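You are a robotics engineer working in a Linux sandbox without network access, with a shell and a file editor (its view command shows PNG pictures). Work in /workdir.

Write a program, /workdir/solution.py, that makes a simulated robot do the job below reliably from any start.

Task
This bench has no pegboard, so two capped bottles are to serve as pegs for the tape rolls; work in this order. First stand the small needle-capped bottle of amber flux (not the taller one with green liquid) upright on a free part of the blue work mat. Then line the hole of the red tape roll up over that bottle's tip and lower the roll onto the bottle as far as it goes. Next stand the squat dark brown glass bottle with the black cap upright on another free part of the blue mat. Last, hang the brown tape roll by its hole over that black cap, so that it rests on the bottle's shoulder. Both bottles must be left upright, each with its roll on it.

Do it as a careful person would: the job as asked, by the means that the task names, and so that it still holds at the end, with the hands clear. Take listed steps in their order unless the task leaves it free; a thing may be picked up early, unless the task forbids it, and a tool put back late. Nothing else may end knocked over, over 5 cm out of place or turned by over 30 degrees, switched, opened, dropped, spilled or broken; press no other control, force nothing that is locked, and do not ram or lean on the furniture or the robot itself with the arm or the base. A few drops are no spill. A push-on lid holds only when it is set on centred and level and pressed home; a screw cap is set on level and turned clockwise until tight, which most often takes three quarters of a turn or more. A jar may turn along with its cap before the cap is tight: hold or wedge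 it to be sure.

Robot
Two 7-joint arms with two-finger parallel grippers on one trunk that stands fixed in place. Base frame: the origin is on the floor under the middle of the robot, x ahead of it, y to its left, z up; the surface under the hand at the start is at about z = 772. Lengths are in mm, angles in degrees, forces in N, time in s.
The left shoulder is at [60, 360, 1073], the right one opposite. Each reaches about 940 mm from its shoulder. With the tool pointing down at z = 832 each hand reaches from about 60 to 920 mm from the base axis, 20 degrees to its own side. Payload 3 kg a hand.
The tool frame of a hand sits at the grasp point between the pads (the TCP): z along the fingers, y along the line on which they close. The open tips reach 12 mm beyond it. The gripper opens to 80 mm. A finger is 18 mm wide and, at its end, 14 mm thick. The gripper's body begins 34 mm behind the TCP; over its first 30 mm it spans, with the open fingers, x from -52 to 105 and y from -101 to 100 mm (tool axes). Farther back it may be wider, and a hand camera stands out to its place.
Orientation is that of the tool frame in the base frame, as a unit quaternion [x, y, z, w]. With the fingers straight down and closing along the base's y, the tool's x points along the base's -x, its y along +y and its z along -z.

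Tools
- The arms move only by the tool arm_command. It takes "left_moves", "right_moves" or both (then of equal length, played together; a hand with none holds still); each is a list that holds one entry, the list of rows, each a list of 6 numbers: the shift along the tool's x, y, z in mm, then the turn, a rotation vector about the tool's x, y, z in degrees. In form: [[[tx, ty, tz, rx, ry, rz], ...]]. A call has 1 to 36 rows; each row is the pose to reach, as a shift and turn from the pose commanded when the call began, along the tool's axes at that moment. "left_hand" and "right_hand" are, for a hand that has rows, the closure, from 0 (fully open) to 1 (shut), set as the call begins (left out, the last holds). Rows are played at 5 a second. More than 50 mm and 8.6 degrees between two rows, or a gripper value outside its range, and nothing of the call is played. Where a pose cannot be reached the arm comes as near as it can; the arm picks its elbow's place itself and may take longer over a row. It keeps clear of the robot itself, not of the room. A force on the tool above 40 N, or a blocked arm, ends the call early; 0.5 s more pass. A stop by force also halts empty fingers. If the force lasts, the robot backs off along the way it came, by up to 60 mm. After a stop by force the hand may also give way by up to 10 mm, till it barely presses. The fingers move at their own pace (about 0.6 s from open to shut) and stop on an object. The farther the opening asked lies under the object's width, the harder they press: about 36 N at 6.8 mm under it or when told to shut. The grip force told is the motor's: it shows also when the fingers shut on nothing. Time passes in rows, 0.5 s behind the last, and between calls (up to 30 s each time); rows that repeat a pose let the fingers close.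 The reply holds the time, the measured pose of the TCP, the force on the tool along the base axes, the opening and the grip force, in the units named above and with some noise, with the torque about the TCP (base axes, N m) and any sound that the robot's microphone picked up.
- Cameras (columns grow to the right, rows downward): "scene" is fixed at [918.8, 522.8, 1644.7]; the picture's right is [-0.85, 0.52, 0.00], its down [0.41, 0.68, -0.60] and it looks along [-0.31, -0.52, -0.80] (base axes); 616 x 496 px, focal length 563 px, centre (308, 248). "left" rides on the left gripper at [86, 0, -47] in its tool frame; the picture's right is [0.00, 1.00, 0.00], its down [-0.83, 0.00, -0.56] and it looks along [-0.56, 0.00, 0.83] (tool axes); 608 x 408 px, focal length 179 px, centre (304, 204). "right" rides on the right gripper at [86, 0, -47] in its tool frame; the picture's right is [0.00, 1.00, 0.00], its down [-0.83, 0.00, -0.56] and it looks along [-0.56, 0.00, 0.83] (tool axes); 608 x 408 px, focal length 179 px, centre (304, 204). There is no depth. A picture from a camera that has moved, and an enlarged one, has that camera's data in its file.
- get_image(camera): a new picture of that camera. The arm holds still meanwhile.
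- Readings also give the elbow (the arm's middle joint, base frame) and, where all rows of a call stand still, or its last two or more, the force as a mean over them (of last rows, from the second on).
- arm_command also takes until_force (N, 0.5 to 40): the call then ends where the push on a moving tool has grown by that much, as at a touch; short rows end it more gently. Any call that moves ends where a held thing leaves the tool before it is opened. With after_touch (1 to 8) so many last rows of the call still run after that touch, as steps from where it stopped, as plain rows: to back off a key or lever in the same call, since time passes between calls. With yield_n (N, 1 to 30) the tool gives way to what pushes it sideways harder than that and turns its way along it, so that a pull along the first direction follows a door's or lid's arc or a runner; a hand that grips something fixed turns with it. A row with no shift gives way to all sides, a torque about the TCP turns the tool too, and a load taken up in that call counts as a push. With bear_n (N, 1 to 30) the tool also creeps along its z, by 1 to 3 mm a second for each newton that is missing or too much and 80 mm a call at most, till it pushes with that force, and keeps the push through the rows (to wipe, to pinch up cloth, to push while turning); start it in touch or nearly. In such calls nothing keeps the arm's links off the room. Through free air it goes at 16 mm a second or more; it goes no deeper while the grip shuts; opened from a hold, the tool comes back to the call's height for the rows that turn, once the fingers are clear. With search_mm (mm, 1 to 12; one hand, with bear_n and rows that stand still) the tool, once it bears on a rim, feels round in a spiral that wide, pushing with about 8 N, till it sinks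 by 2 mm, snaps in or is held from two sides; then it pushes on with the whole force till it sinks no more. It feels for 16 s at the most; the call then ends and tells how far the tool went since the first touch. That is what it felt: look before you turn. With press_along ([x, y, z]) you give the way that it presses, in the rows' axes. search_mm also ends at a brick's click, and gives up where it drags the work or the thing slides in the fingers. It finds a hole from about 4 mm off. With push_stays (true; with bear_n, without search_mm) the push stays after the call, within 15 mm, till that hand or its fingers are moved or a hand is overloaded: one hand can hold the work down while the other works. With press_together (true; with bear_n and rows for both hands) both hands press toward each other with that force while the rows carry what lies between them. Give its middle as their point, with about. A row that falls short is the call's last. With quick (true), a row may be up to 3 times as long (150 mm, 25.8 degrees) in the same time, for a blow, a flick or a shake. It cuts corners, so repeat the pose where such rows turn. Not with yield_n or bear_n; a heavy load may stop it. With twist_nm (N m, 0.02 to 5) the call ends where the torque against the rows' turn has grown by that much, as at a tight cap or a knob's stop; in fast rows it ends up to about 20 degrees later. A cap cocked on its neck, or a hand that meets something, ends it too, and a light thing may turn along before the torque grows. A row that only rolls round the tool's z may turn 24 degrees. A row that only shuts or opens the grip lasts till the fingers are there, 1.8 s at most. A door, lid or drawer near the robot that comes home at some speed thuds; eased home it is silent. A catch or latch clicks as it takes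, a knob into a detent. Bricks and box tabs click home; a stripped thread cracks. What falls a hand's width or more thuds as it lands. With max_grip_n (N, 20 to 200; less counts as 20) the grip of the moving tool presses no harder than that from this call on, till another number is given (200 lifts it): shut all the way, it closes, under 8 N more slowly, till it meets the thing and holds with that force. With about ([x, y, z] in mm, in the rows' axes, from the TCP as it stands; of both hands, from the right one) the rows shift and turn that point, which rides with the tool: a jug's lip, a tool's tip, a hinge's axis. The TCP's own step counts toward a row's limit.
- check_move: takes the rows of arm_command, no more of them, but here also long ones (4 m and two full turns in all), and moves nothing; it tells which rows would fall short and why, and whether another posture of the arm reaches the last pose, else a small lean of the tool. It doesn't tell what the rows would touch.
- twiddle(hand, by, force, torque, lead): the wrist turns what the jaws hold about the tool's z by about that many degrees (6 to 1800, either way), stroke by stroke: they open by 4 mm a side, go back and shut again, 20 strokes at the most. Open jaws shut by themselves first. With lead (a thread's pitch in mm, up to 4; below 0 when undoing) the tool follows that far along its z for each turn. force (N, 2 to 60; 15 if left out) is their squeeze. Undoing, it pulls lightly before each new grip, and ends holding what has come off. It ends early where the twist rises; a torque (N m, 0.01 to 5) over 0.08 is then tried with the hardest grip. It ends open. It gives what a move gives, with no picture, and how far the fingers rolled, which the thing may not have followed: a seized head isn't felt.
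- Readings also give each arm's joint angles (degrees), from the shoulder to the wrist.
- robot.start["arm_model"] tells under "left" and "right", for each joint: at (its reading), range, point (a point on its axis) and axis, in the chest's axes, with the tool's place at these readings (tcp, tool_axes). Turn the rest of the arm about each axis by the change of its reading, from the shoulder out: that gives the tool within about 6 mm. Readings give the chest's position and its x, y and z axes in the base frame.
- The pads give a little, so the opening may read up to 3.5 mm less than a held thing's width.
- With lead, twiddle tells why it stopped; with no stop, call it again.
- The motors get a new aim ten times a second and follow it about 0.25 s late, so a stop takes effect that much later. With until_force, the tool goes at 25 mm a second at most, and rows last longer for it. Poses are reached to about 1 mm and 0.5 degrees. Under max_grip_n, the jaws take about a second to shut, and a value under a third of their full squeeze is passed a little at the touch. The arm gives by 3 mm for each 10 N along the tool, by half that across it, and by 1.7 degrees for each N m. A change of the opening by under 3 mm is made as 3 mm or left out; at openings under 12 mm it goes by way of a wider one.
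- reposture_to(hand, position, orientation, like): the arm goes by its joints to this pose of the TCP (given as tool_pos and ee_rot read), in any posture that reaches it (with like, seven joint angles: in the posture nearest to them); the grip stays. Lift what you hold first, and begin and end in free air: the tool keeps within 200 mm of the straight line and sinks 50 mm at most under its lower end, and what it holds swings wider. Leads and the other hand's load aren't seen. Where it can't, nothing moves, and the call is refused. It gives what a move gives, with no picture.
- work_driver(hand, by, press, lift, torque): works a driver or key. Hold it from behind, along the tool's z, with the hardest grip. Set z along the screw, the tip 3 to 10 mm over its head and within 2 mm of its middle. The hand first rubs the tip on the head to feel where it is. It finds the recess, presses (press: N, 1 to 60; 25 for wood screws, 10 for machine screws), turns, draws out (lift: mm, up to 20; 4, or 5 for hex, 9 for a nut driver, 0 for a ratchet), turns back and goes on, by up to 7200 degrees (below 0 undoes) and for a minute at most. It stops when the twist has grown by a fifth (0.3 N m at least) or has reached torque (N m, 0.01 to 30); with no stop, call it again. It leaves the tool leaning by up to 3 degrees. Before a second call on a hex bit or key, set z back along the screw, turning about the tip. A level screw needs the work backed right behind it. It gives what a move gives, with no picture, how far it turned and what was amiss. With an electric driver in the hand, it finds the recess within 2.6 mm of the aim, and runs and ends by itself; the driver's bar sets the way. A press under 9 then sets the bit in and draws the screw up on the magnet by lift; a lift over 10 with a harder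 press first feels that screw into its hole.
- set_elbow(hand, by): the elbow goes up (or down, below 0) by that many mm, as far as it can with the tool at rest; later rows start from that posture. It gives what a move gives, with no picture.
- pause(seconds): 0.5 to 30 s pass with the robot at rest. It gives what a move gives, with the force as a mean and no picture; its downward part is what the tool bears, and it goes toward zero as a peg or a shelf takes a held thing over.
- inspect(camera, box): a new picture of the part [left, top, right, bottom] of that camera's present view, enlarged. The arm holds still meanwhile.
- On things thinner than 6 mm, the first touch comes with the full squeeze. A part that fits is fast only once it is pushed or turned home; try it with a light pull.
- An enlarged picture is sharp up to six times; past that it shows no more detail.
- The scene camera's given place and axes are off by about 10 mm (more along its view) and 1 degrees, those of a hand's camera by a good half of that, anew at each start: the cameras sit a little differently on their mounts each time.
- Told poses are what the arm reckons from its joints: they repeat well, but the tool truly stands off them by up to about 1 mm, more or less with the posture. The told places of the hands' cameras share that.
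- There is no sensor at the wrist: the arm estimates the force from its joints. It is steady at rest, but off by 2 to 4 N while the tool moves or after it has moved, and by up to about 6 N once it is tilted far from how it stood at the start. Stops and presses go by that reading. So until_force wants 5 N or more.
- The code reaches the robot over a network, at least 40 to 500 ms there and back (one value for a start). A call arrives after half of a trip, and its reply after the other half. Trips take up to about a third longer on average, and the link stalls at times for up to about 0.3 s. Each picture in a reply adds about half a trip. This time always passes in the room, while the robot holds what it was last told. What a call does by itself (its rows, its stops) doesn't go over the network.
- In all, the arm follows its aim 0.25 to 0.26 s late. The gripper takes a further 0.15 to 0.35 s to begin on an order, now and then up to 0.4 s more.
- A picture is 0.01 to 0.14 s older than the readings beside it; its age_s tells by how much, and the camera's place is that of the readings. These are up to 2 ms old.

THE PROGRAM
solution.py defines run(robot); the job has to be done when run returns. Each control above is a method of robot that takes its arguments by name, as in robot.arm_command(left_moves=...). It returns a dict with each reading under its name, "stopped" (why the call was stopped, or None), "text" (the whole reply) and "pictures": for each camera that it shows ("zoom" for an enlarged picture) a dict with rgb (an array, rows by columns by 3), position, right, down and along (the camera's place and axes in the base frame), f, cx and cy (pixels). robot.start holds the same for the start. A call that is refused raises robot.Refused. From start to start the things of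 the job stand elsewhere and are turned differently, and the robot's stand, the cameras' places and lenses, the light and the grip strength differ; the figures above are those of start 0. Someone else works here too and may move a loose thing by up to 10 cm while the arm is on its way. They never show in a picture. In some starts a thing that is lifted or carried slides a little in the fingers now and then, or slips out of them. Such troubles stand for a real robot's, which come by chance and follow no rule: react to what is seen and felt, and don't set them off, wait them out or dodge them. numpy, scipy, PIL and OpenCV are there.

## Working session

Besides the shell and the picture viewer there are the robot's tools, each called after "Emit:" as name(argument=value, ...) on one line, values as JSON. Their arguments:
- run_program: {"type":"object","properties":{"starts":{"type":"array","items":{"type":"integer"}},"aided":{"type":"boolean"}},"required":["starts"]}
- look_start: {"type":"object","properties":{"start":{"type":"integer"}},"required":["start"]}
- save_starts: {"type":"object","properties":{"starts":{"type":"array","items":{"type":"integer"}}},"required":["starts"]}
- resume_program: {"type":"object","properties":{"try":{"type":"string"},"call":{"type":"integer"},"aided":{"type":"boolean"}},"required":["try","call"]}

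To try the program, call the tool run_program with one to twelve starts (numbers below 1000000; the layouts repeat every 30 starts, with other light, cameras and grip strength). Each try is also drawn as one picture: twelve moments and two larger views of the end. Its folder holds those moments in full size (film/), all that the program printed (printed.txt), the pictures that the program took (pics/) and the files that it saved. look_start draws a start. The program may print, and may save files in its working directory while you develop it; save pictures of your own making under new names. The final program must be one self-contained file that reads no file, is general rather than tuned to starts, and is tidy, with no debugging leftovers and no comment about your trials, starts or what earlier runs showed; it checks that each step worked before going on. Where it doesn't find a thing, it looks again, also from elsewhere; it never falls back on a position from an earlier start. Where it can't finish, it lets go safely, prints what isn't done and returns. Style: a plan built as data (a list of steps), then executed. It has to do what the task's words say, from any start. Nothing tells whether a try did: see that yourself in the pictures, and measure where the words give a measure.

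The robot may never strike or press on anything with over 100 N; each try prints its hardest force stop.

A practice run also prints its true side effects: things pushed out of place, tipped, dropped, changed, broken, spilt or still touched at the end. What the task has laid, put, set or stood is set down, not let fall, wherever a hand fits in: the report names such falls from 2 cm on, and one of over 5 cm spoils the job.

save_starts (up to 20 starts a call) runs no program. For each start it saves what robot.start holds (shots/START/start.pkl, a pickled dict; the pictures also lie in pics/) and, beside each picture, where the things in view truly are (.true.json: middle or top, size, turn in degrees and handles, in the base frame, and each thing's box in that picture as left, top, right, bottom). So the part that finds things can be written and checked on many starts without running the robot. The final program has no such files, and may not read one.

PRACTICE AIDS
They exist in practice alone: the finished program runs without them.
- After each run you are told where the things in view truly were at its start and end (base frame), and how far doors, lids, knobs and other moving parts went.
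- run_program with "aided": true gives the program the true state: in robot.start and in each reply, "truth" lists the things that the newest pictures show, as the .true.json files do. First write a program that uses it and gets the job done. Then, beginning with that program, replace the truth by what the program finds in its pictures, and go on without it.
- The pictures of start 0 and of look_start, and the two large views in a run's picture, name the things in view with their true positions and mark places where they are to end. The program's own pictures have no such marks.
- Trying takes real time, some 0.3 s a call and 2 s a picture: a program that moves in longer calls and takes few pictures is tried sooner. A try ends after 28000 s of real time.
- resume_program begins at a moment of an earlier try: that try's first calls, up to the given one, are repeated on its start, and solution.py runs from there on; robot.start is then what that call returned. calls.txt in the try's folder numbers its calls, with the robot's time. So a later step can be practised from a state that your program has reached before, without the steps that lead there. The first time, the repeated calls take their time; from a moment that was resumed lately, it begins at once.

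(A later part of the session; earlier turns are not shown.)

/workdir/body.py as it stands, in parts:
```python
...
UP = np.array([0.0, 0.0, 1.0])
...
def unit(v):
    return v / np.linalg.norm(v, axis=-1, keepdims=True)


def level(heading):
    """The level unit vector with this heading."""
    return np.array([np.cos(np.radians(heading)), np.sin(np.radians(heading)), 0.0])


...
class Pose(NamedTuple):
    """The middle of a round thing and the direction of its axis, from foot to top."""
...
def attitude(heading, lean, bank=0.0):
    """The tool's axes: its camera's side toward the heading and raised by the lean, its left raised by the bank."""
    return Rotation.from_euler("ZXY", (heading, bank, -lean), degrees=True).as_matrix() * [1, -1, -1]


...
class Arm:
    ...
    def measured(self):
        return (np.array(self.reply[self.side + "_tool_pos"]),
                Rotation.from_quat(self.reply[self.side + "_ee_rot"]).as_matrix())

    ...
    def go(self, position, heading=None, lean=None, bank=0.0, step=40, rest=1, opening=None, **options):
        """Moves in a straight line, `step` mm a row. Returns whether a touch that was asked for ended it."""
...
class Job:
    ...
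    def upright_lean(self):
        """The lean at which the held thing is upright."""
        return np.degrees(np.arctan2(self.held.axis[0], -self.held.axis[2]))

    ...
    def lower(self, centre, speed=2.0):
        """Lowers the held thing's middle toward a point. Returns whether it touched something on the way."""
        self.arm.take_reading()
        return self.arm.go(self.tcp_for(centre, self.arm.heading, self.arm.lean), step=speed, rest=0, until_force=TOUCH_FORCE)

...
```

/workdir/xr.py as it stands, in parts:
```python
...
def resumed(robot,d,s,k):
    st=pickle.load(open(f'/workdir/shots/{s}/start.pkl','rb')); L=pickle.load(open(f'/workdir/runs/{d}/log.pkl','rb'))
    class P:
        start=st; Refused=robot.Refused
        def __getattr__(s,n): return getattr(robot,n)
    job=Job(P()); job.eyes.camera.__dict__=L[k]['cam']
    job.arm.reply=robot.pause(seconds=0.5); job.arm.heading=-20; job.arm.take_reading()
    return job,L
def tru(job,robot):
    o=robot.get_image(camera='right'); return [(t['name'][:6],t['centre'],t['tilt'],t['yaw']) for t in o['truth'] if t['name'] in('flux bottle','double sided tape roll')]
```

```bash
cd /workdir && cat dbg.py && cat xr.py && cat x1.py && ls runs
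```

```text
# ======== debugging (not part of the final program)
import pickle, time, traceback
LOG=[]; TRUTH={}; TXT=open('dbg.txt','w')
NM={'flux bottle':'flux bottle','double sided tape roll':'red roll','primer bottle':'brown bottle','heat tape roll':'brown roll'}
np.set_printoptions(precision=1,suppress=True,linewidth=200)
def NOTE(kind,me,*a):
    arm=me.arm; t=arm.reply['time_s']
    if kind=='fit':
        th,pose,sup,sc=a; T=TRUTH.get(th.name)
        s=f"fit {th.name} {pose.centre} tilt {pose.tilt:.1f} sup {sup:.2f} like {sc:.2f}"+(f" err {pose.centre-T['centre']} ttilt {T['tilt']}" if T else '')
        LOG[-1].setdefault('fits',[]).append((th.name,tuple(pose),sup,sc))
    else: s=kind+' '+' '.join(map(str,a))
    print(f"{t:.0f} [{len(LOG)-1}] h{arm.heading:.0f} l{arm.lean:.0f} {s}",file=TXT,flush=True)
    if kind in('thread','down'): print(f"{t:.0f}",s)
class Spy:
    def __init__(s,r): s.r=r; s.start=r.start; s.Refused=r.Refused
    def __getattr__(s,n):
        def f(**k):
            o=getattr(s.r,n)(**k)
            for t in o.get('truth') or []:
                if t['name'] in NM: TRUTH[NM[t['name']]]=t
            if n not in('inspect','get_image'): print(f"   {n} t{o['time_s']} {o['right_tool_pos']} gap {o['right_finger_gap']} F {o['right_wrist_force']} q {np.round(o['right_joint angles']).astype(int)} {(o['stopped'] or '')[:200]} {o.get('sound') or ''}",file=TXT,flush=True)
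            return o
        return f
_pic=Eyes.picture
def _picture(self,*a):
    v=_pic(self,*a); LOG.append(dict(shot=self.shot,cam=dict(self.camera.__dict__),truth=dict(TRUTH),t=self.arm.reply['time_s'])); return v
Eyes.picture=_picture
_run=run
def run(robot):
    t=time.time()
    try: _run(Spy(robot))
    except Exception: print(traceback.format_exc()[-900:])
    finally:
        pickle.dump(LOG,open('log.pkl','wb')); print('pics',len(LOG),'real',round(time.time()-t))
def NOTE(*a): pass
import pickle
np.set_printoptions(precision=1,suppress=True,linewidth=200)
def resumed(robot,d,s,k):
    st=pickle.load(open(f'/workdir/shots/{s}/start.pkl','rb')); L=pickle.load(open(f'/workdir/runs/{d}/log.pkl','rb'))
    class P:
        start=st; Refused=robot.Refused
        def __getattr__(s,n): return getattr(robot,n)
    job=Job(P()); job.eyes.camera.__dict__=L[k]['cam']
    job.arm.reply=robot.pause(seconds=0.5); job.arm.heading=-20; job.arm.take_reading()
    return job,L
def tru(job,robot):
    o=robot.get_image(camera='right'); return [(t['name'][:6],t['centre'],t['tilt'],t['yaw']) for t in o['truth'] if t['name'] in('flux bottle','double sided tape roll')]
def run(robot):
    job,L=resumed(robot,'010_start1',1,17); A=job.arm
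    p=Pose(*L[17]['fits'][0][1]); tcp,R=A.measured(); job.held=Pose((p.centre-tcp)@R,p.axis@R)
    foot=np.array([617.3,165.1,763.]); way=unit(np.array([-1,-.1,0])); h0=A.heading; side=np.cross(UP,way); l0=job.upright_lean()
    lip=job.held.centre-9*job.held.axis+13.35*way@attitude(h0,l0)
    def to(d,h,dip,**k):
        lean=l0-dip*way@level(h0); bank=-dip*way@level(h0+90)
        t=A.go(foot+(13.35+d)*way+h*UP-attitude(h0,lean,bank)@lip,h0,lean,bank,**k)
        p,R=A.measured(); c=p+R@lip-foot; return t,np.array([c@way-13.35,c@side,c[2]])
    def probe(d,dip,d2):
        to(d,48,dip,step=6); to(d,37,dip,step=3); A.take_reading()
        t,c=to(d,24,dip,step=1,rest=0,until_force=5); b=tru(job,robot)[0][1:]
        h=c[2]+0.7; c1=to(d2,h,dip,step=1)[1]; to(d2,h,0,step=2)
        t2,c2=to(d2,14,0,step=1.5,rest=0,until_force=5)
        print(d,dip,d2,'->',t,c,b,c1,t2,c2,tru(job,robot)[0][1:])
        to(2.3,50,0,step=4); b=tru(job,robot)[0]; print('    ',b); 
    probe(3.2,6,1.5); probe(3.2,9,1.5); probe(3.2,4,2)
003_start0
004_start0
005_start0
006_start0
007_start1
007_start2
007_start3
007_start4
007_start5
007_start6
007_start7
007_start8
008_start3
009_start7
010_start1
011_start1
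012_start1
```

```bash
cd /workdir && ls runs/006_start0 runs/006_start0/pics runs/010_start1 runs/012_start1; cat runs/006_start0/printed.txt | cut -c1-400 | head -40; cat runs/006_start0/calls.txt | cut -c1-250 | head -40; cat e3.py | head -60
```

```text
runs/006_start0:
calls.txt
film
film.png
log.pkl
pics
printed.txt
solution.py

runs/006_start0/pics:
051_zoom.json
051_zoom.png
052_scene.json
052_scene.png
053_zoom.json
053_zoom.png
058_zoom.json
058_zoom.png
059_zoom.json
059_zoom.png
064_zoom.json
064_zoom.png
065_zoom.json
065_zoom.png
068_zoom.json
068_zoom.png
071_zoom.json
071_zoom.png
072_zoom.json
072_zoom.png

runs/010_start1:
calls.txt
dbg.txt
film
film.png
log.pkl
pics
printed.txt
solution.py

runs/012_start1:
calls.txt
film
film.png
pics
printed.txt
solution.py
[610.  249.7 860.1]
  at [609.9 247.5 835.4] err [-0.2  0.3  0.4] 0.26 [43.9, 56.4, 3.2, 82.4, -15.2, 3.2, -168.5] F [0.1, 1.8, -1.1] gap 46.8 17.3
  at [610.2 247.1 830. ] err [ 0.1 -0.1  0. ] 0.43 [43.3, 57.1, 3.9, 82.0, -15.2, 3.1, -168.7] F [1.4, 1.3, 1.3] gap 46.8 17.7
arm_command stop stopped in row 13 (right hand): the force on the tool changed by as mu
  at [609.6 247.5 811.3] err [-0.5  0.3 33.3] 0.2 [44.2, 59.6, 2.7, 80.5, -15.9, 1.8, -167.7] F [0.3, 0.2, 0.2] gap 46.8 18.0
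      flux b [610.0, 250.0, 788.0] [22.0, 22.0, 49.0] 1 [763.0, 812.0] -93.0
      double [610.0, 248.0, 803.0] [48.0, 48.0, 18.0] 1 [793.0, 812.0] 128.0
      needle [610.0, 247.0, 814.0] [24.0, 17.0, 52.0] 1 [788.0, 841.0] -93.0
  at [611.1 245.9 834.6] err [ 1.  -0.8 -0.4] 0.44 [42.7, 56.6, 4.4, 82.4, -16.4, 3.2, -168.0] F [1.0, 0.7, -1.0] gap 46.8 17.3
  at [610.  247.4 830.3] err [-0.1  0.7  0.3] 0.19 [43.6, 57.1, 3.4, 82.0, -16.6, 2.9, -167.4] F [0.0, -0.1, -1.5] gap 46.8 16.9
arm_command stop stopped in row 12 (right hand): the force on the tool changed by as mu
  at [609.7 247.2 811.2] err [-0.4  0.5 33.2] 0.14 [43.8, 59.6, 3.0, 80.5, -17.1, 1.9, -166.8] F [1.5, 0.7, 2.0] gap 46.8 17.9
      flux b [610.0, 250.0, 787.0] [22.0, 22.0, 49.0] 0 [763.0, 812.0] -93.0
      double [610.0, 247.0, 803.0] [48.0, 48.0, 18.0] 1 [794.0, 812.0] 128.0
      needle [610.0, 247.0, 814.0] [24.0, 17.0, 52.0] 0 [788.0, 840.0] -93.0
  at [610.5 246.6 835.5] err [ 0.4 -0.4  0.5] 0.16 [43.1, 56.5, 3.8, 82.3, -17.7, 3.3, -166.7] F [0.2, 1.1, -2.6] gap 46.8 17.7
  at [609.7 246.9 829.4] err [-0.4 -0.1 -0.6] 0.16 [43.3, 57.2, 3.6, 81.9, -17.8, 2.9, -166.5] F [1.6, 1.6, -0.1] gap 46.8 17.8
arm_command stop stopped in row 16 (right hand): the force on the tool changed by as mu
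  at [611.3 247.7 809.9] err [ 1.2  0.7 31.9] 0.72 [43.7, 60.1, 2.9, 80.0, -18.6, 1.3, -165.4] F [0.2, 0.2, 1.4] gap 46.3 21.2
      flux b [610.0, 249.0, 788.0] [22.0, 22.0, 49.0] 2 [763.0, 813.0] -94.0
      double [610.0, 247.0, 802.0] [48.0, 48.0, 18.0] 8 [789.0, 815.0] 126.0
      needle [609.0, 244.0, 814.0] [24.0, 17.0, 52.0] 2 [788.0, 841.0] -94.0
arm_command stop stopped in row 10 (right hand): it sank and bears again, or is held fr
3, -163.2]
right_elbow: [287.1, -134.9, 1140.1]
right joints allow a turn about the tool's z of: [340.0, -70.0]
the right tool went since the first touch: [-1.7, -1.0, -28.0]
chest position: [0.1, 0.2, 1073.0]
chest axes: [[1.0, 0.0, 0.0], [0.0, 1.0, 0.0], [0.0, 0.0, 1.0]]
stopped in row 10 (right hand): it sank and bears again, or is held from two sides; the commanded pose is now the measured one [608.4, 246.5, 781.7]
      flux b [607.0, 247.0, 787.0] [22.0, 22.0, 49.0] 0 [763.0, 812.0] -81.0
      double [608.0, 246.0, 774.0] [48.0, 48.0, 18.0] 6 [762.0, 786.0] 124.0
      needle [608.0, 244.0, 814.0] [24.0, 17.0, 52.0] 0 [788.0, 840.0] -81.0
  at [608.4 246.5 781.7] err [0. 0. 0.] 0.0 [44.1, 63.5, 2.2, 77.9, -19.9, 0.3, -163.2] F [-0.7, 1.4, -0.5] gap 80.1 0.1
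  at [608.9 246.9 831.5] err [ 0.5  0.4 -0.2] 0.23 [42.3, 56.9, 4.6, 82.0, -21.3, 3.4, -163.6] F [1.2, 0.1, -2.1] gap 80.1 0.0
      flux b [607.0, 247.0, 787.0] [22.0, 22.0, 49.0] 0 [763.0, 812.0] -81.0
      double [607.0, 245.0, 772.0] [48.0, 48.0, 18.0] 0 [763.0, 781.0] 124.0
      needle [608.0, 244.0, 814.0] [24.0, 17.0, 52.0] 0 [788.0, 840.0] -81.0
1 2.5 s arm_command
2 8.0 s reposture_to
3 8.1 s get_image
4 10.5 s arm_command
5 10.6 s get_image
6 10.8 s inspect
7 12.2 s arm_command
8 12.3 s inspect
9 13.6 s arm_command
10 13.7 s inspect
11 13.9 s inspect
12 17.4 s arm_command
13 17.6 s inspect
14 19.1 s arm_command
15 19.2 s inspect
16 23.0 s arm_command
17 23.1 s inspect
18 24.4 s arm_command
19 26.5 s arm_command
20 26.6 s inspect
21 28.4 s arm_command
22 29.9 s arm_command
23 30.0 s inspect
24 31.6 s arm_command
25 31.8 s inspect
26 33.4 s arm_command
27 34.8 s arm_command
28 36.3 s arm_command
29 36.4 s inspect
30 38.0 s arm_command
31 41.9 s arm_command
32 42.0 s inspect
33 43.9 s arm_command
34 46.1 s arm_command
35 46.2 s get_image
36 46.3 s inspect
37 47.8 s arm_command
38 49.0 s arm_command
39 50.3 s arm_command
40 53.5 s arm_command
def run(robot):
    x=X(robot); h='right'; U=np.array([0,0,1.])
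    def tr(o):
        for t in o['truth']:
            if t['name'] in ('flux bottle','double sided tape roll','needle cap'): print('     ',t['name'][:6],t['centre'],t['size'],t['tilt'],t['foot_top_z'],t['yaw'])
    p,R=x.pose(h); print(p)
    d=np.array([np.cos(np.radians(-94)),np.sin(np.radians(-94)),0])
    for off,F in ((2.3,5),(2.8,5),(2.5,12)):
        G=np.array([610.3,249.5,0])+off*d
        x.go(h,G+835*U,R,step=10); x.go(h,G+830*U,R,n=3)
        x.go(h,G+778*U,R,step=2,until_force=F)
        x.zoom(h,'z',x.pose(h)[0],70); tr(x.log[-1])
        x.zoom('scene','s',G+800*U,50)
    o=x.do('arm_command',right_moves=[[[0]*6]*10],bear_n=8,search_mm=2,press_along=list(R.T@-U)); print(o['text'][-400:], o['right_tool_pos'])
    x.zoom(h,'z',x.pose(h)[0],70); tr(x.log[-1])
    x.go(h,*x.pose(h),n=4,right_hand=0)
    x.go(h,x.pose(h)[0]+50*U,R,step=10)
    x.zoom(h,'z',G+800*U,50); tr(x.log[-1])
    x.zoom('scene','s',G+800*U,50)
    x.save()
```

```bash
cd /workdir && cat runs/010_start1/calls.txt | cut -c1-160 | head -70; cat runs/011_start1/printed.txt | cut -c1-300; cat runs/012_start1/printed.txt | cut -c1-300; cat mont.py
```

```text
1 2.8 s arm_command
2 7.3 s arm_command
3 7.5 s get_image
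4 10.1 s arm_command
5 10.3 s get_image
6 12.9 s arm_command
7 13.2 s get_image
8 15.6 s arm_command
9 15.8 s get_image
10 18.4 s arm_command
11 18.6 s get_image
12 52.5 s reposture_to
13 52.7 s inspect
14 54.6 s arm_command
15 54.8 s inspect
16 58.3 s arm_command
17 58.5 s inspect
18 62.0 s arm_command
19 64.0 s arm_command
20 67.7 s arm_command
21 67.9 s inspect
22 68.6 s inspect
23 69.8 s arm_command
24 71.5 s arm_command
25 71.7 s inspect
26 74.7 s arm_command
27 76.3 s arm_command
28 78.5 s arm_command
29 78.7 s inspect
30 80.4 s arm_command
31 81.7 s arm_command
32 84.3 s reposture_to
33 84.5 s inspect
34 86.4 s arm_command
35 86.7 s inspect
36 90.2 s arm_command
37 90.4 s inspect
38 94.3 s arm_command
39 95.7 s arm_command
40 97.6 s arm_command
41 97.8 s inspect
42 98.2 s inspect
43 99.9 s arm_command
44 100.1 s inspect
45 102.7 s arm_command
46 106.3 s arm_command
47 107.8 s arm_command
48 108.7 s arm_command
49 112.3 s arm_command
50 113.8 s arm_command
51 114.9 s arm_command
52 118.2 s arm_command
53 119.7 s arm_command
54 120.6 s arm_command
55 124.2 s arm_command
56 125.6 s arm_command
57 126.5 s arm_command
58 130.1 s arm_command
59 131.6 s arm_command
60 133.7 s arm_command
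61 135.8 s arm_command
62 136.0 s inspect
63 136.4 s inspect
64 136.8 s get_image
65 137.6 s inspect
66 139.4 s arm_command
67 140.5 s arm_command
68 142.8 s reposture_to
69 143.0 s inspect
70 144.7 s arm_command
[('flux b', [617.0, 164.0, 787.0], 0, -174.0), ('double', [615.0, 164.0, 858.0], 0, -5.0)]
0 0 0 -> True [ 0.2 -0.4 32. ] ('flux b', [618.0, 165.0, 788.0], 0, -174.0)
1.5 0 0 -> True [ 0.4  0.  30.9] ('flux b', [619.0, 165.0, 788.0], 2, -174.0)
2.3 0 0 -> True [ 2.   0.1 31.1] ('flux b', [618.0, 165.0, 788.0], 1, -174.0)
2.6 -15 0 -> True [ 3.  -0.3 31.3] ('flux b', [617.0, 165.0, 788.0], 2, -174.0)
2.6 -7 0 -> True [ 2.5  0.1 31.1] ('flux b', [617.0, 165.0, 787.0], 0, -174.0)
2.6 7 0 -> True [ 3.  -0.4 30.9] ('flux b', [617.0, 165.0, 787.0], 0, -174.0)
2.6 15 0 -> True [ 2.5  0.2 30.9] ('flux b', [617.0, 165.0, 788.0], 1, -174.0)
5.0 0 0 -> True [ 5.4  0.1 36.8] ('flux b', [617.0, 167.0, 789.0], 23, -176.0)
3.2 6 1.5 -> True [ 2.3 -0.6 28.3] ([617.0, 165.0, 788.0], 1, -174.0) [ 1.2 -0.8 29. ] True [ 0.9 -0.6 30.2] ([619.0, 165.0, 788.0], 2, -175.0)
     ('flux b', [618.0, 165.0, 787.0], 0, -174.0)
3.2 9 1.5 -> True [ 3.7 -1.  32.3] ([617.0, 165.0, 788.0], 4, -174.0) [ 1.6 -0.8 32.8] True [ 0.7 -1.1 29.9] ([619.0, 165.0, 788.0], 1, -174.0)
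     ('flux b', [619.0, 165.0, 787.0], 0, -174.0)
3.2 4 2 -> True [ 2.  -0.6 28.6] ([618.0, 165.0, 788.0], 2, -174.0) [ 1.6 -0.2 28.9] True [ 1.3  0.2 29.7] ([619.0, 165.0, 788.0], 1, -174.0)
     ('flux b', [619.0, 165.0, 788.0], 0, -174.0)
import sys
from PIL import Image, ImageDraw
def mont(paths,out,cols=3,scale=1,labels=None):
    ims=[Image.open(p).convert('RGB') if isinstance(p,str) else Image.fromarray(p) for p in paths]
    w=max(i.width for i in ims);h=max(i.height for i in ims)
    w=int(w*scale);h=int(h*scale)
    rows=(len(ims)+cols-1)//cols
    M=Image.new('RGB',(w*cols,h*rows))
    for k,i in enumerate(ims):
        i=i.resize((int(i.width*scale),int(i.height*scale)),Image.LANCZOS)
        d=ImageDraw.Draw(i)
        l=labels[k] if labels else (paths[k][-40:] if isinstance(paths[k],str) else str(k))
        d.text((2,2),l,fill=(255,255,0),stroke_width=1,stroke_fill=(0,0,0))
        M.paste(i,((k%cols)*w,(k//cols)*h))
    M.save(out)
if __name__=='__main__':
    mont(sys.argv[4:],sys.argv[1],int(sys.argv[2]),float(sys.argv[3]))
```

```bash
cd /workdir && python3 mont.py v/a.png 3 0.9 runs/006_start0/pics/051_zoom.png runs/006_start0/pics/058_zoom.png runs/006_start0/pics/064_zoom.png runs/006_start0/pics/068_zoom.png runs/006_start0/pics/071_zoom.png runs/010_start1/pics/041_zoom.png; ls runs/010_start1/pics | head -80 | tr '\n' ' '
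```

```text
000_left.json 000_left.png 000_right.json 000_right.png 000_scene.json 000_scene.png 004_right.json 004_right.png 006_right.json 006_right.png 009_right.json 009_right.png 011_right.json 011_right.png 014_right.json 014_right.png 017_zoom.json 017_zoom.png 019_zoom.json 019_zoom.png 022_zoom.json 022_zoom.png 027_zoom.json 027_zoom.png 028_zoom.json 028_zoom.png 032_zoom.json 032_zoom.png 037_zoom.json 037_zoom.png 042_zoom.json 042_zoom.png 044_zoom.json 044_zoom.png 047_zoom.json 047_zoom.png 052_zoom.json 052_zoom.png 053_zoom.json 053_zoom.png 055_zoom.json 055_zoom.png 078_zoom.json 078_zoom.png 079_zoom.json 079_zoom.png 080_right.json 080_right.png 081_zoom.json 081_zoom.png 086_zoom.json 086_zoom.png 088_zoom.json 088_zoom.png 091_zoom.json 091_zoom.png 096_zoom.json 096_zoom.png 100_zoom.json 100_zoom.png 103_zoom.json 103_zoom.png 105_zoom.json 105_zoom.png 107_zoom.json 107_zoom.png 112_zoom.json 112_zoom.png 113_zoom.json 113_zoom.png 116_zoom.json 116_zoom.png 121_zoom.json 121_zoom.png 125_zoom.json 125_zoom.png 128_zoom.json 128_zoom.png 130_zoom.json 130_zoom.png Traceback (most recent call last):
  File "/workdir/mont.py", line 17, in <module>
    mont(sys.argv[4:],sys.argv[1],int(sys.argv[2]),float(sys.argv[3]))
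    ~~~~^^^^^^^^^^^^^^^^^^^^^^^^^^^^^^^^^^^^^^^^^^^^^^^^^^^^^^^^^^^^^^
  File "/workdir/mont.py", line 4, in mont
    ims=[Image.open(p).convert('RGB') if isinstance(p,str) else Image.fromarray(p) for p in paths]
         ~~~~~~~~~~^^^
    fp = builtins.open(filename, "rb")
FileNotFoundError: [Errno 2] No such file or directory: 'runs/010_start1/pics/041_zoom.png'
```

View /workdir/v/a.png

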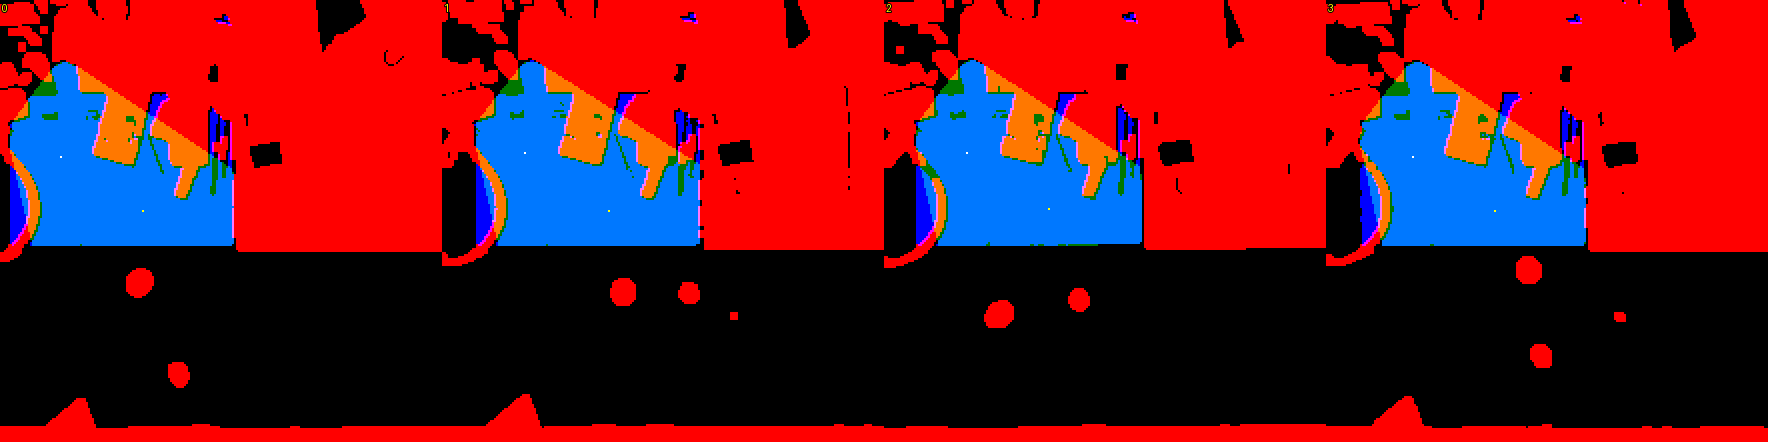

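```bash
cd /workdir && python3 mont.py v/a.png 3 0.9 runs/006_start0/pics/051_zoom.png runs/006_start0/pics/068_zoom.png runs/006_start0/pics/071_zoom.png runs/010_start1/pics/022_zoom.png runs/010_start1/pics/037_zoom.png runs/010_start1/pics/052_zoom.png
```

```text
(no output)
```

View /workdir/v/a.png

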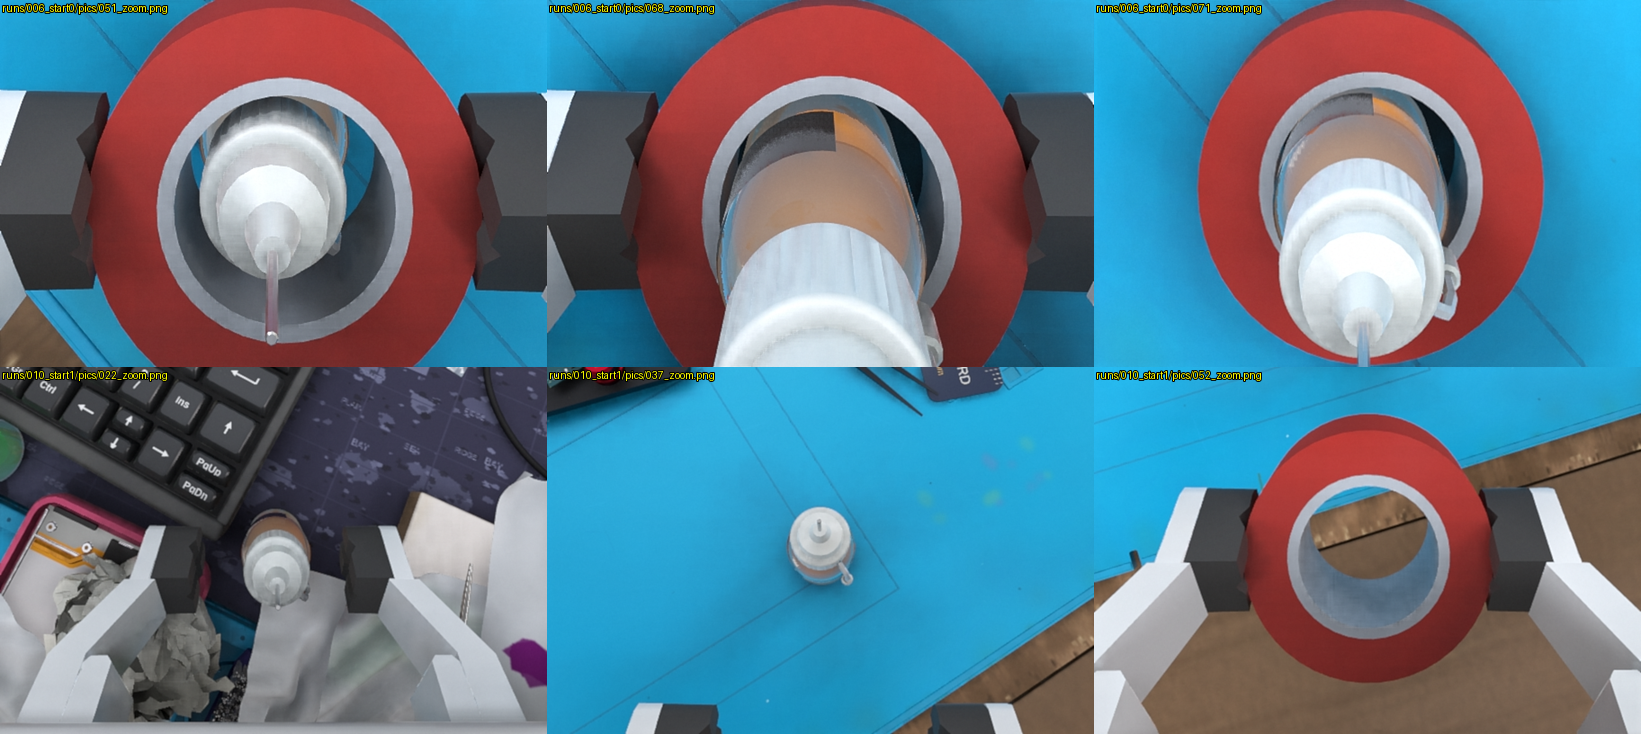

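```bash
cd /workdir && cat > x1.py <<'E'
def run(robot):
    job,L=resumed(robot,'010_start1',1,17); A=job.arm
    p=Pose(*L[17]['fits'][0][1]); tcp,R=A.measured(); job.held=Pose((p.centre-tcp)@R,p.axis@R)
    S=dict(foot=np.array([617.3,165.1,763.]),way=unit(np.array([-1,-.1,0]))); h0=A.heading; l0=job.upright_lean()
    def to(d,h,dip,**k):
        foot,way=S['foot'],S['way']; side=np.cross(UP,way)
        lip=job.held.centre-9*job.held.axis-13.35*way@attitude(h0,l0)
        lean=l0+dip*way@level(h0); bank=dip*way@level(h0+90)
        t=A.go(foot+(d-13.35)*way+h*UP-attitude(h0,lean,bank)@lip,h0,lean,bank,**k)
        p,R=A.measured(); c=p+R@lip-foot; return t,np.array([c@way+13.35,c@side,c[2]])
    def probe(d,dip,d2):
        to(d,48,dip,step=6); to(d,35,dip,step=3)
        t,c=to(d,20,dip,step=1,rest=0,until_force=5); b=tru(job,robot)[0][1:]
        h=c[2]+1.0; to(d,h,dip,step=1); c1=to(d2,h,dip,step=1)[1]; b1=tru(job,robot)[0][1:3]; to(d2,h,0,step=2)
        t2,c2=to(d2,21,0,step=1.5,rest=0,until_force=6)
        print(d,dip,d2,'->',t,c,b,c1,b1,t2,c2,[x[1:3] for x in tru(job,robot)])
        to(2.6,c2[2],0); to(2.6,50,0,step=3); b=tru(job,robot); print('    ',b)
        S['foot']=np.r_[np.array(b[0][1][:2])+[0,0.7],763.]; S['way']=level(b[0][3])
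    probe(1,8,4); probe(1,8,5); probe(1,6,4); probe(1,8,3.3)
E
cat body.py xr.py x1.py > solution.py
```

```text
(no output)
```

Emit:
resume_program(try="010_start1", call=44, aided=true)

```text
start 1: the program ran to its end; ended at 172 s after 53 calls; force stops 0; side effects: stock tape is still touched; flux bottle does not stay where it was left; flux bottle/cap does not stay where it was left; picture: runs/013_start1/film.png
truly, at the start (base frame, mm): flux bottle middle [882.0, 10.0, 786.0], turned -115.0 degrees; silicone work mat middle [700.0, 200.0, 763.0], turned -90.0 degrees; double sided tape roll middle [476.0, 156.0, 769.0], turned -12.0 degrees; primer bottle middle [410.0, -100.0, 775.0], turned -90.0 degrees; heat tape roll middle [306.0, 78.0, 772.0], turned -28.0 degrees; left mouse button middle [682.0, -189.0, 797.0], slid to -0.0 (shut 0.0, open 1.0); computer mouse middle [655.0, -177.0, 792.0], turned 4.0 degrees; right mouse button middle [680.0, -163.0, 797.0], slid to -0.0 (shut 0.0, open 1.0); mouse pad middle [748.0, -204.0, 774.0], turned -89.0 degrees; bottle cap middle [410.0, -100.0, 790.0], turned -90.0 degrees; magnet pin middle [722.0, 197.0, 776.0], turned -86.0 degrees; magnet pin middle [761.0, 225.0, 776.0], turned -86.0 degrees; glue remover middle [754.0, -74.0, 788.0], turned 9.0 degrees; phone back cover middle [803.0, -177.0, 781.0], turned -94.0 degrees; hot air hose middle [653.0, 459.0, 787.0]; phone mainboard middle [761.0, 198.0, 776.0], turned -86.0 degrees
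truly, at the end (base frame, mm): flux bottle middle [618.0, 166.0, 808.0], turned 178.0 degrees; silicone work mat middle [700.0, 200.0, 763.0], turned -90.0 degrees; double sided tape roll middle [614.0, 166.0, 824.0], turned -2.0 degrees; primer bottle middle [410.0, -100.0, 775.0], turned -90.0 degrees; heat tape roll middle [306.0, 78.0, 772.0], turned -28.0 degrees; needle cap middle [611.0, 166.0, 834.0], turned 178.0 degrees; magnet pin middle [722.0, 197.0, 776.0], turned -86.0 degrees; tweezer leg middle [713.0, 124.0, 767.0], turned to -0.0 degrees (shut 0.0, open 5.0); tweezers middle [709.0, 117.0, 767.0], turned -159.0 degrees; opening card middle [680.0, 66.0, 764.0], turned -20.0 degrees; magnet pin middle [759.0, 171.0, 776.0], turned -86.0 degrees; phone mainboard middle [761.0, 198.0, 776.0], turned -86.0 degrees; magnet pin middle [761.0, 225.0, 776.0], turned -86.0 degrees; magnet pin middle [788.0, 173.0, 776.0], turned -86.0 degrees; board holder plate middle [787.0, 193.0, 769.0], turned -105.0 degrees; wiping tissue middle [788.0, 93.0, 775.0], its own corners [[762.0, 136.0, 776.0], [748.0, 72.0, 772.0], [810.0, 47.0, 772.0], [832.0, 112.0, 769.0]], 86% lying open
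truly, parts that move: left mouse button slides from 0 (shut) to 1 (open) mm: -0 at the start, -0 to -0 on the way, -0 at the end; right mouse button slides from 0 (shut) to 1 (open) mm: -0 at the start, -0 to -0 on the way, -0 at the end; tweezer leg turns from 0 (shut) to 5 (open) degrees: -0 at the start, -0 to -0 on the way, -0 at the end
1 8 4 -> True [ 0.8 -0.2 29.6] ([618.0, 164.0, 788.0], 2, -174.0) [ 2.8 -0.2 30.7] ([617.0, 164.0, 788.0], 1) True [ 3.2 -0.7 30.4] [([616.0, 165.0, 788.0], 5), ([613.0, 165.0, 802.0], 4)]
     [('flux b', [618.0, 165.0, 787.0], 0, -175.0), ('double', [614.0, 165.0, 822.0], 4, -4.0)]
1 8 5 -> True [ 0.1 -0.7 28.6] ([619.0, 166.0, 788.0], 3, -176.0) [ 4.6  0.3 29.3] ([615.0, 165.0, 788.0], 0) False [ 4.7 -0.  21. ] [([615.0, 165.0, 788.0], 1), ([613.0, 165.0, 793.0], 4)]
     [('flux b', [616.0, 165.0, 788.0], 2, 177.0), ('double', [615.0, 165.0, 821.0], 4, -4.0)]
1 6 4 -> True [ 0.8 -0.8 29.4] ([616.0, 166.0, 788.0], 2, 177.0) [ 3.3 -0.2 30.1] ([614.0, 165.0, 788.0], 1) False [ 3.4 -0.2 22.9] [([614.0, 165.0, 787.0], 1), ([612.0, 166.0, 793.0], 4)]
     [('flux b', [616.0, 166.0, 815.0], 1, 176.0), ('double', [613.0, 166.0, 822.0], 4, -4.0)]
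1 8 3.3 -> True [-0.2 -0.5 34. ] ([619.0, 167.0, 788.0], 8, 176.0) [ 2.1  0.2 35.5] ([616.0, 166.0, 789.0], 9) True [ 2.4  0.5 31.6] [([618.0, 166.0, 789.0], 8), ([614.0, 166.0, 804.0], 5)]
     [('flux b', [618.0, 166.0, 808.0], 9, 178.0), ('double', [614.0, 166.0, 824.0], 5, -2.0)]
```

```bash
cd /workdir
grep -l "left the tool" runs/*/printed.txt; for f in $(grep -l "left the tool" runs/007*/printed.txt); do echo $f; grep -B4 -A4 "left the tool" $f | cut -c1-260; done; cat m0.py | head -70; cat e4.py | head -80
```

```text
runs/007_start6/printed.txt
runs/007_start8/printed.txt
runs/007_start6/printed.txt
   STOP stopped in row 18 (right hand): the force on the tool changed by as much as was  [611.4 155.6 779.2] [0.7 0.5 4.2] [37.9, 54.1, 1.0, 88.5, -68.4, 7.4, -104.1]
  red down t=67.3 rel [-1.  2. -7.] tilt 0 gap 46.5 F 18.5
  -> [611.0, 157.0, 772.0] 0
  primer held t=81.5 rel [ 0.  0. -2.] tilt 0 gap 29.8 F 18.4
   STOP stopped in row 4 (right hand): the held thing left the tool; the commanded pose  [ 410.5 -199.2  814.5] [ 0.5  0.8 -0.5] [59.8, 14.7, -39.1, 148.0, -127.6, 2.8, -24.0]
  primer lifted t=83.2 rel [ 13.   7. -40.] tilt 0 gap 21.8 F 0.0
  primer carried t=86.2 rel [-207. -145.  -40.] tilt 0 gap 0.0 F 6.8
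LOST primer
   STOP short [566.8  13.6 899. ] [ -1.   -0.7 -16. ] [56.2, 40.7, -25.6, 86.2, -164.1, -32.4, 7.7]
runs/007_start8/printed.txt
   STOP stopped in row 9 (right hand): the force on the tool changed by as much as was a [606.1 256.9 809.9] [-0.9  0.8 34.9] [37.5, 61.7, 13.0, 72.5, -55.0, 18.6, -124.6]
  red down t=88.7 rel [ 1.  0. -7.] tilt 0 gap 47.6 F 18.4
  -> [608.0, 261.0, 772.0] 0
  primer held t=109.8 rel [-0.  0. -2.] tilt 0 gap 29.6 F 17.9
   STOP stopped in row 4 (right hand): the held thing left the tool; the commanded pose  [ 410.2 -101.3  815.2] [ 0.2 -1.3  0.2] [26.3, 14.7, 3.8, 145.3, -106.0, 11.1, -52.7]
  primer lifted t=112.0 rel [  0.   2. -40.] tilt 0 gap 25.0 F 0.0
  primer carried t=115.8 rel [-237. -115.  -40.] tilt 0 gap 0.0 F 26.9
LOST primer
{'name': 'primer bottle', 'centre': [410.0, -99.0, 775.0], 'size': [31.0, 31.0, 30.0], 'yaw': -92.0, 'tilt': 0, 'foot_top_z': [760.0, 790.0]}
import numpy as np, pickle
from scipy.spatial.transform import Rotation as Rot
UP=np.array([0,0,1.])
def level(h): return np.array([np.cos(np.radians(h)),np.sin(np.radians(h)),0.])
def attitude(head,lean):
    a,l=level(head),np.radians(lean)
    z=np.sin(l)*a-np.cos(l)*UP; x=np.cos(l)*a+np.sin(l)*UP
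    return np.c_[x,np.cross(z,x),z]
class Kin:
    def __init__(s,st,side):
        m=st['arm_model'][side]; s.at=np.array(m['at']); s.rng=np.array(m['range']); s.sign=1 if side=='right' else -1
        C=np.array(st['chest axes']).T; c=np.array(st['chest position'])
        s.pt=np.array(m['point'])@C.T+c; s.ax=np.array(m['axis'])@C.T; s.ax/=np.linalg.norm(s.ax,axis=1)[:,None]
        s.tcp=C@np.array(m['tcp'])+c; s.R=Rot.from_matrix(C@np.array(m['tool_axes']).T).as_matrix()
    def fk(s,q):
        R=np.eye(3);t=np.zeros(3);P=[];A=[]
        for r,p,a in zip(Rot.from_rotvec(s.ax*np.radians(q-s.at)[:,None]).as_matrix(),s.pt,s.ax):
            P.append(R@p+t); A.append(R@a); t=t+R@(p-r@p); R=R@r
        return R@s.tcp+t,R@s.R,np.array(P),np.array(A)
    def bearing(s,p): return np.degrees(np.arctan2(*(p-s.pt[0])[1::-1]))
    def ik(s,p,head,lean):
        b=s.bearing(p); R=attitude(head,lean); off=s.sign*(head-b)
        q=np.array([s.sign*b,45,0,100,0,35,-180-off]); free=[0,1,3,4,5,6]
        for _ in range(40):
            a,B,P,A=s.fk(q)
            e=np.r_[p-a,200*Rot.from_matrix(R@B.T).as_rotvec()]
            if e@e<0.01: break
            J=np.c_[np.cross(A,a-P),200*A].T[:,free]
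            d=np.degrees(np.linalg.solve(J.T@J+20*np.eye(6),J.T@e))
            q[free]+=d*min(1,20/np.abs(d).max()); q[3]=max(q[3],28)
        if e@e>1: return None,-99,None
        return q,min((q-s.rng[:,0]).min(),(s.rng[:,1]-q).min(),q[3]-27),P
class Arm:
    def __init__(s,robot,side):
        s.r=robot; s.side=side; s.K=Kin(robot.start,side); s.last=robot.start; s.sync()
    def meas(s): return np.array(s.last[s.side+'_tool_pos']),Rot.from_quat(s.last[s.side+'_ee_rot']).as_matrix()
    def sync(s): s.p,s.R=s.meas()
    def hl(s):
        y=s.R[:,1]; h=np.degrees(np.arctan2(y[0],-y[1])); h=(h+s.K.sign*70+180)%360-180-s.K.sign*70
        return h,np.degrees(np.arctan2(s.R[2,0],-s.R[2,2]))
    def go(s,p,head=None,lean=None,step=40,hold=1,grip=None,**k):
        h0,l0=s.hl(); head=h0 if head is None else head; lean=l0 if lean is None else lean; p=np.array(p,float)
        n=max(1,int(np.ceil(max(np.linalg.norm(p-s.p)/step,(abs(head-h0)+abs(lean-l0))/7.5))))
        W=[(s.p+(p-s.p)*u,attitude(h0+(head-h0)*u,l0+(lean-l0)*u)) for u in np.arange(1,n+1)/n]; W+=W[-1:]*hold
        if grip is not None: k[s.side+'_hand']=grip
        for i in range(0,len(W),20):
            rows=[list(np.r_[s.R.T@(a-s.p),Rot.from_matrix(s.R.T@B).as_rotvec(degrees=True)]) for a,B in W[i:i+20]]
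            s.last=s.r.arm_command(**{s.side+'_moves':[rows]},**k)
            s.p,s.R=W[i:i+20][-1]
            a,B=s.meas(); e=a-s.p
            if s.last['stopped'] or np.abs(e).max()>3:
                print('   STOP',(s.last['stopped'] or 'short')[:80],a,e.round(1),s.last[s.side+'_joint angles']); s.sync(); return False
        s.errs.append(e)
        return True
    errs=[]
    def repost(s,p,head,lean):
        q,m,_=s.K.ik(np.array(p,float),head,lean)
        s.last=s.r.reposture_to(hand=s.side,position=list(map(float,p)),orientation=list(Rot.from_matrix(attitude(head,lean)).as_quat()),like=list(q))
        s.sync()
    def heading(s,p,lean):
        b=s.K.bearing(p); best=max((min(s.K.ik(p,b+s.K.sign*o,lean)[1],30)-abs(o)*0.03,b+s.K.sign*o) for o in range(-120,16,15))
        return best[1]
NAMES={'flux bottle':'flux','double sided tape roll':'red','primer bottle':'primer','heat tape roll':'brown','needle cap':'ncap','silicone work mat':'mat','bottle cap':'cap'}
def run(robot):
    A=Arm(robot,'right'); L=Arm(robot,'left'); T={}; log=[]
    def upd(tr):
        for t in tr:
            if t['name'] in NAMES and not (t['name']=='needle cap' and t['size'][0]>25) and not (t['name']=='bottle cap' and t['size'][0]>25):
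                n=NAMES[t['name']]; T[n]=t
    upd(robot.start['truth']); c=lambda n:np.array(T[n]['centre'])
    def look(tag,P=None,half=50):
        if P is None: o=robot.get_image(camera='right')
        else:
            p,R=A.meas(); v=np.array([[0,1,0],[-.827,0,-.562],[-.562,0,.827]])@(R.T@(P-p)-[86,0,-47]); u=np.array([304,204])+179*v[:2]/v[2]
            w=np.array([half,half*408/608]); u=np.clip(u,w,np.array([608,408])-w)
            o=robot.inspect(camera='right',box=[int(b) for b in np.r_[u-w,u+w]])
        upd(o['truth']); log.append(dict(tag=tag,pic=list(o['pictures'].values())[0],pose=A.meas(),gap=A.last['right_finger_gap'],truth=dict(T),seen=[t['name'] for t in o['truth']]))
    def rel(n,tag):
        p,R=A.meas(); h,_=A.hl(); d=c(n)-p
        print(f"  {n} {tag} t={A.last['time_s']} rel {np.round([d@level(h),d@level(h+90),d[2]],0)} tilt {T[n]['tilt']} gap {A.last['right_finger_gap']} F {A.last['right_grip_force']}")
    L.go([400,520,1150])
    for p,h,l in (([480,-60,1050],-70,25),([560,0,1020],-20,35),([600,120,1000],40,45),([560,60,950],10,15),([450,80,1000],-30,35)):
        A.go(p,h,l); look('survey')
    my=c('mat')[1]; S1=np.array([610,my+60,763.]);S2=np.array([610,my-70,763.])
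    def carry(n,zg,lean,S,zhov,zend,gap,back=0):
        P0=c(n); P=np.r_[P0[:2],zg]; h=A.heading(P,lean)
        A.go(np.r_[A.p[:2],930]); A.repost(np.r_[P[:2],930]-70*level(h),h,lean); look(n+' far'); look(n+' far z',c(n))
        for k in range(3):
            P1=c(n); P=np.r_[P1[:2],zg]; h=A.heading(P,lean)
            if np.abs(P1-P0).max()>3: print('MOVED',n,P0,P1,T[n]['tilt'],A.last['time_s'],k,A.p.round())
            elif k: break
            P0=P1
            A.go(P+60*UP-45*level(h),h,lean,grip=1-gap/80); look(n+' hover'); look(n+' hover z',c(n),60)
        A.go(P-back*level(h),step=15); look(n+' at',A.p,90)
        if np.abs(c(n)-P0).max()>3: print('MOVED late',n,P0,c(n)); return False
        A.go(A.p,hold=6,grip=1,max_grip_n=20); look(n+' held',A.p,90); rel(n,'held')
        A.go(np.r_[A.p[:2],zhov],step=15); look(n+' lifted',A.p,90); rel(n,'lifted')
        tgt=S if not isinstance(S,str) else c(S)
        G=np.r_[tgt[:2],zhov]; h=A.heading(np.r_[G[:2],zend],lean)
        A.go(G-45*level(h),h,step=25); look(n+' before'); look(n+' carried',A.p,90); rel(n,'carried')
        if A.last['right_finger_gap']<5:
            print('LOST',n); A.go(A.p+100*UP,grip=0); look('lost'); look('lost z',c(n)); print(T[n]); return False
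        if isinstance(S,str):
            look(n+' peg',c(S),50)
            if np.abs(c(S)-tgt).max()>3: print('PEG MOVED',tgt,c(S))
            G=np.r_[c(S)[:2],zhov]
            if n=='red': G=G+2.8*level(T['flux']['yaw'])
        G[:2]-=(c(n)-A.meas()[0])[:2]
        A.go(G,step=15); look(n+' over',A.p,90)
        if n=='red': A.go(np.r_[G[:2],828],step=10); look('red entered',A.p,90)
        A.go(np.r_[G[:2],zend],step=3,until_force=5,hold=0); look(n+' down',A.p,90); rel(n,'down')
        A.go(A.p,hold=3,grip=1-gap/80); A.go(A.p+90*UP-45*level(h),step=15); look(n+' done'); look(n+' done z',c(n)); print('  ->',T[n]['centre'],T[n]['tilt'])
        return True
    try:
        carry('flux',809,45,S1,865,804,40,3) and carry('red',777,35,'flux',865,775,80) and carry('primer',777,25,S2,815,775,65) and carry('brown',778,25,'primer',830,790,80)
    finally:
        print('errs',np.std(Arm.errs,0).round(2),np.mean(Arm.errs,0).round(2))
        pickle.dump(log,open('log.pkl','wb'))
```

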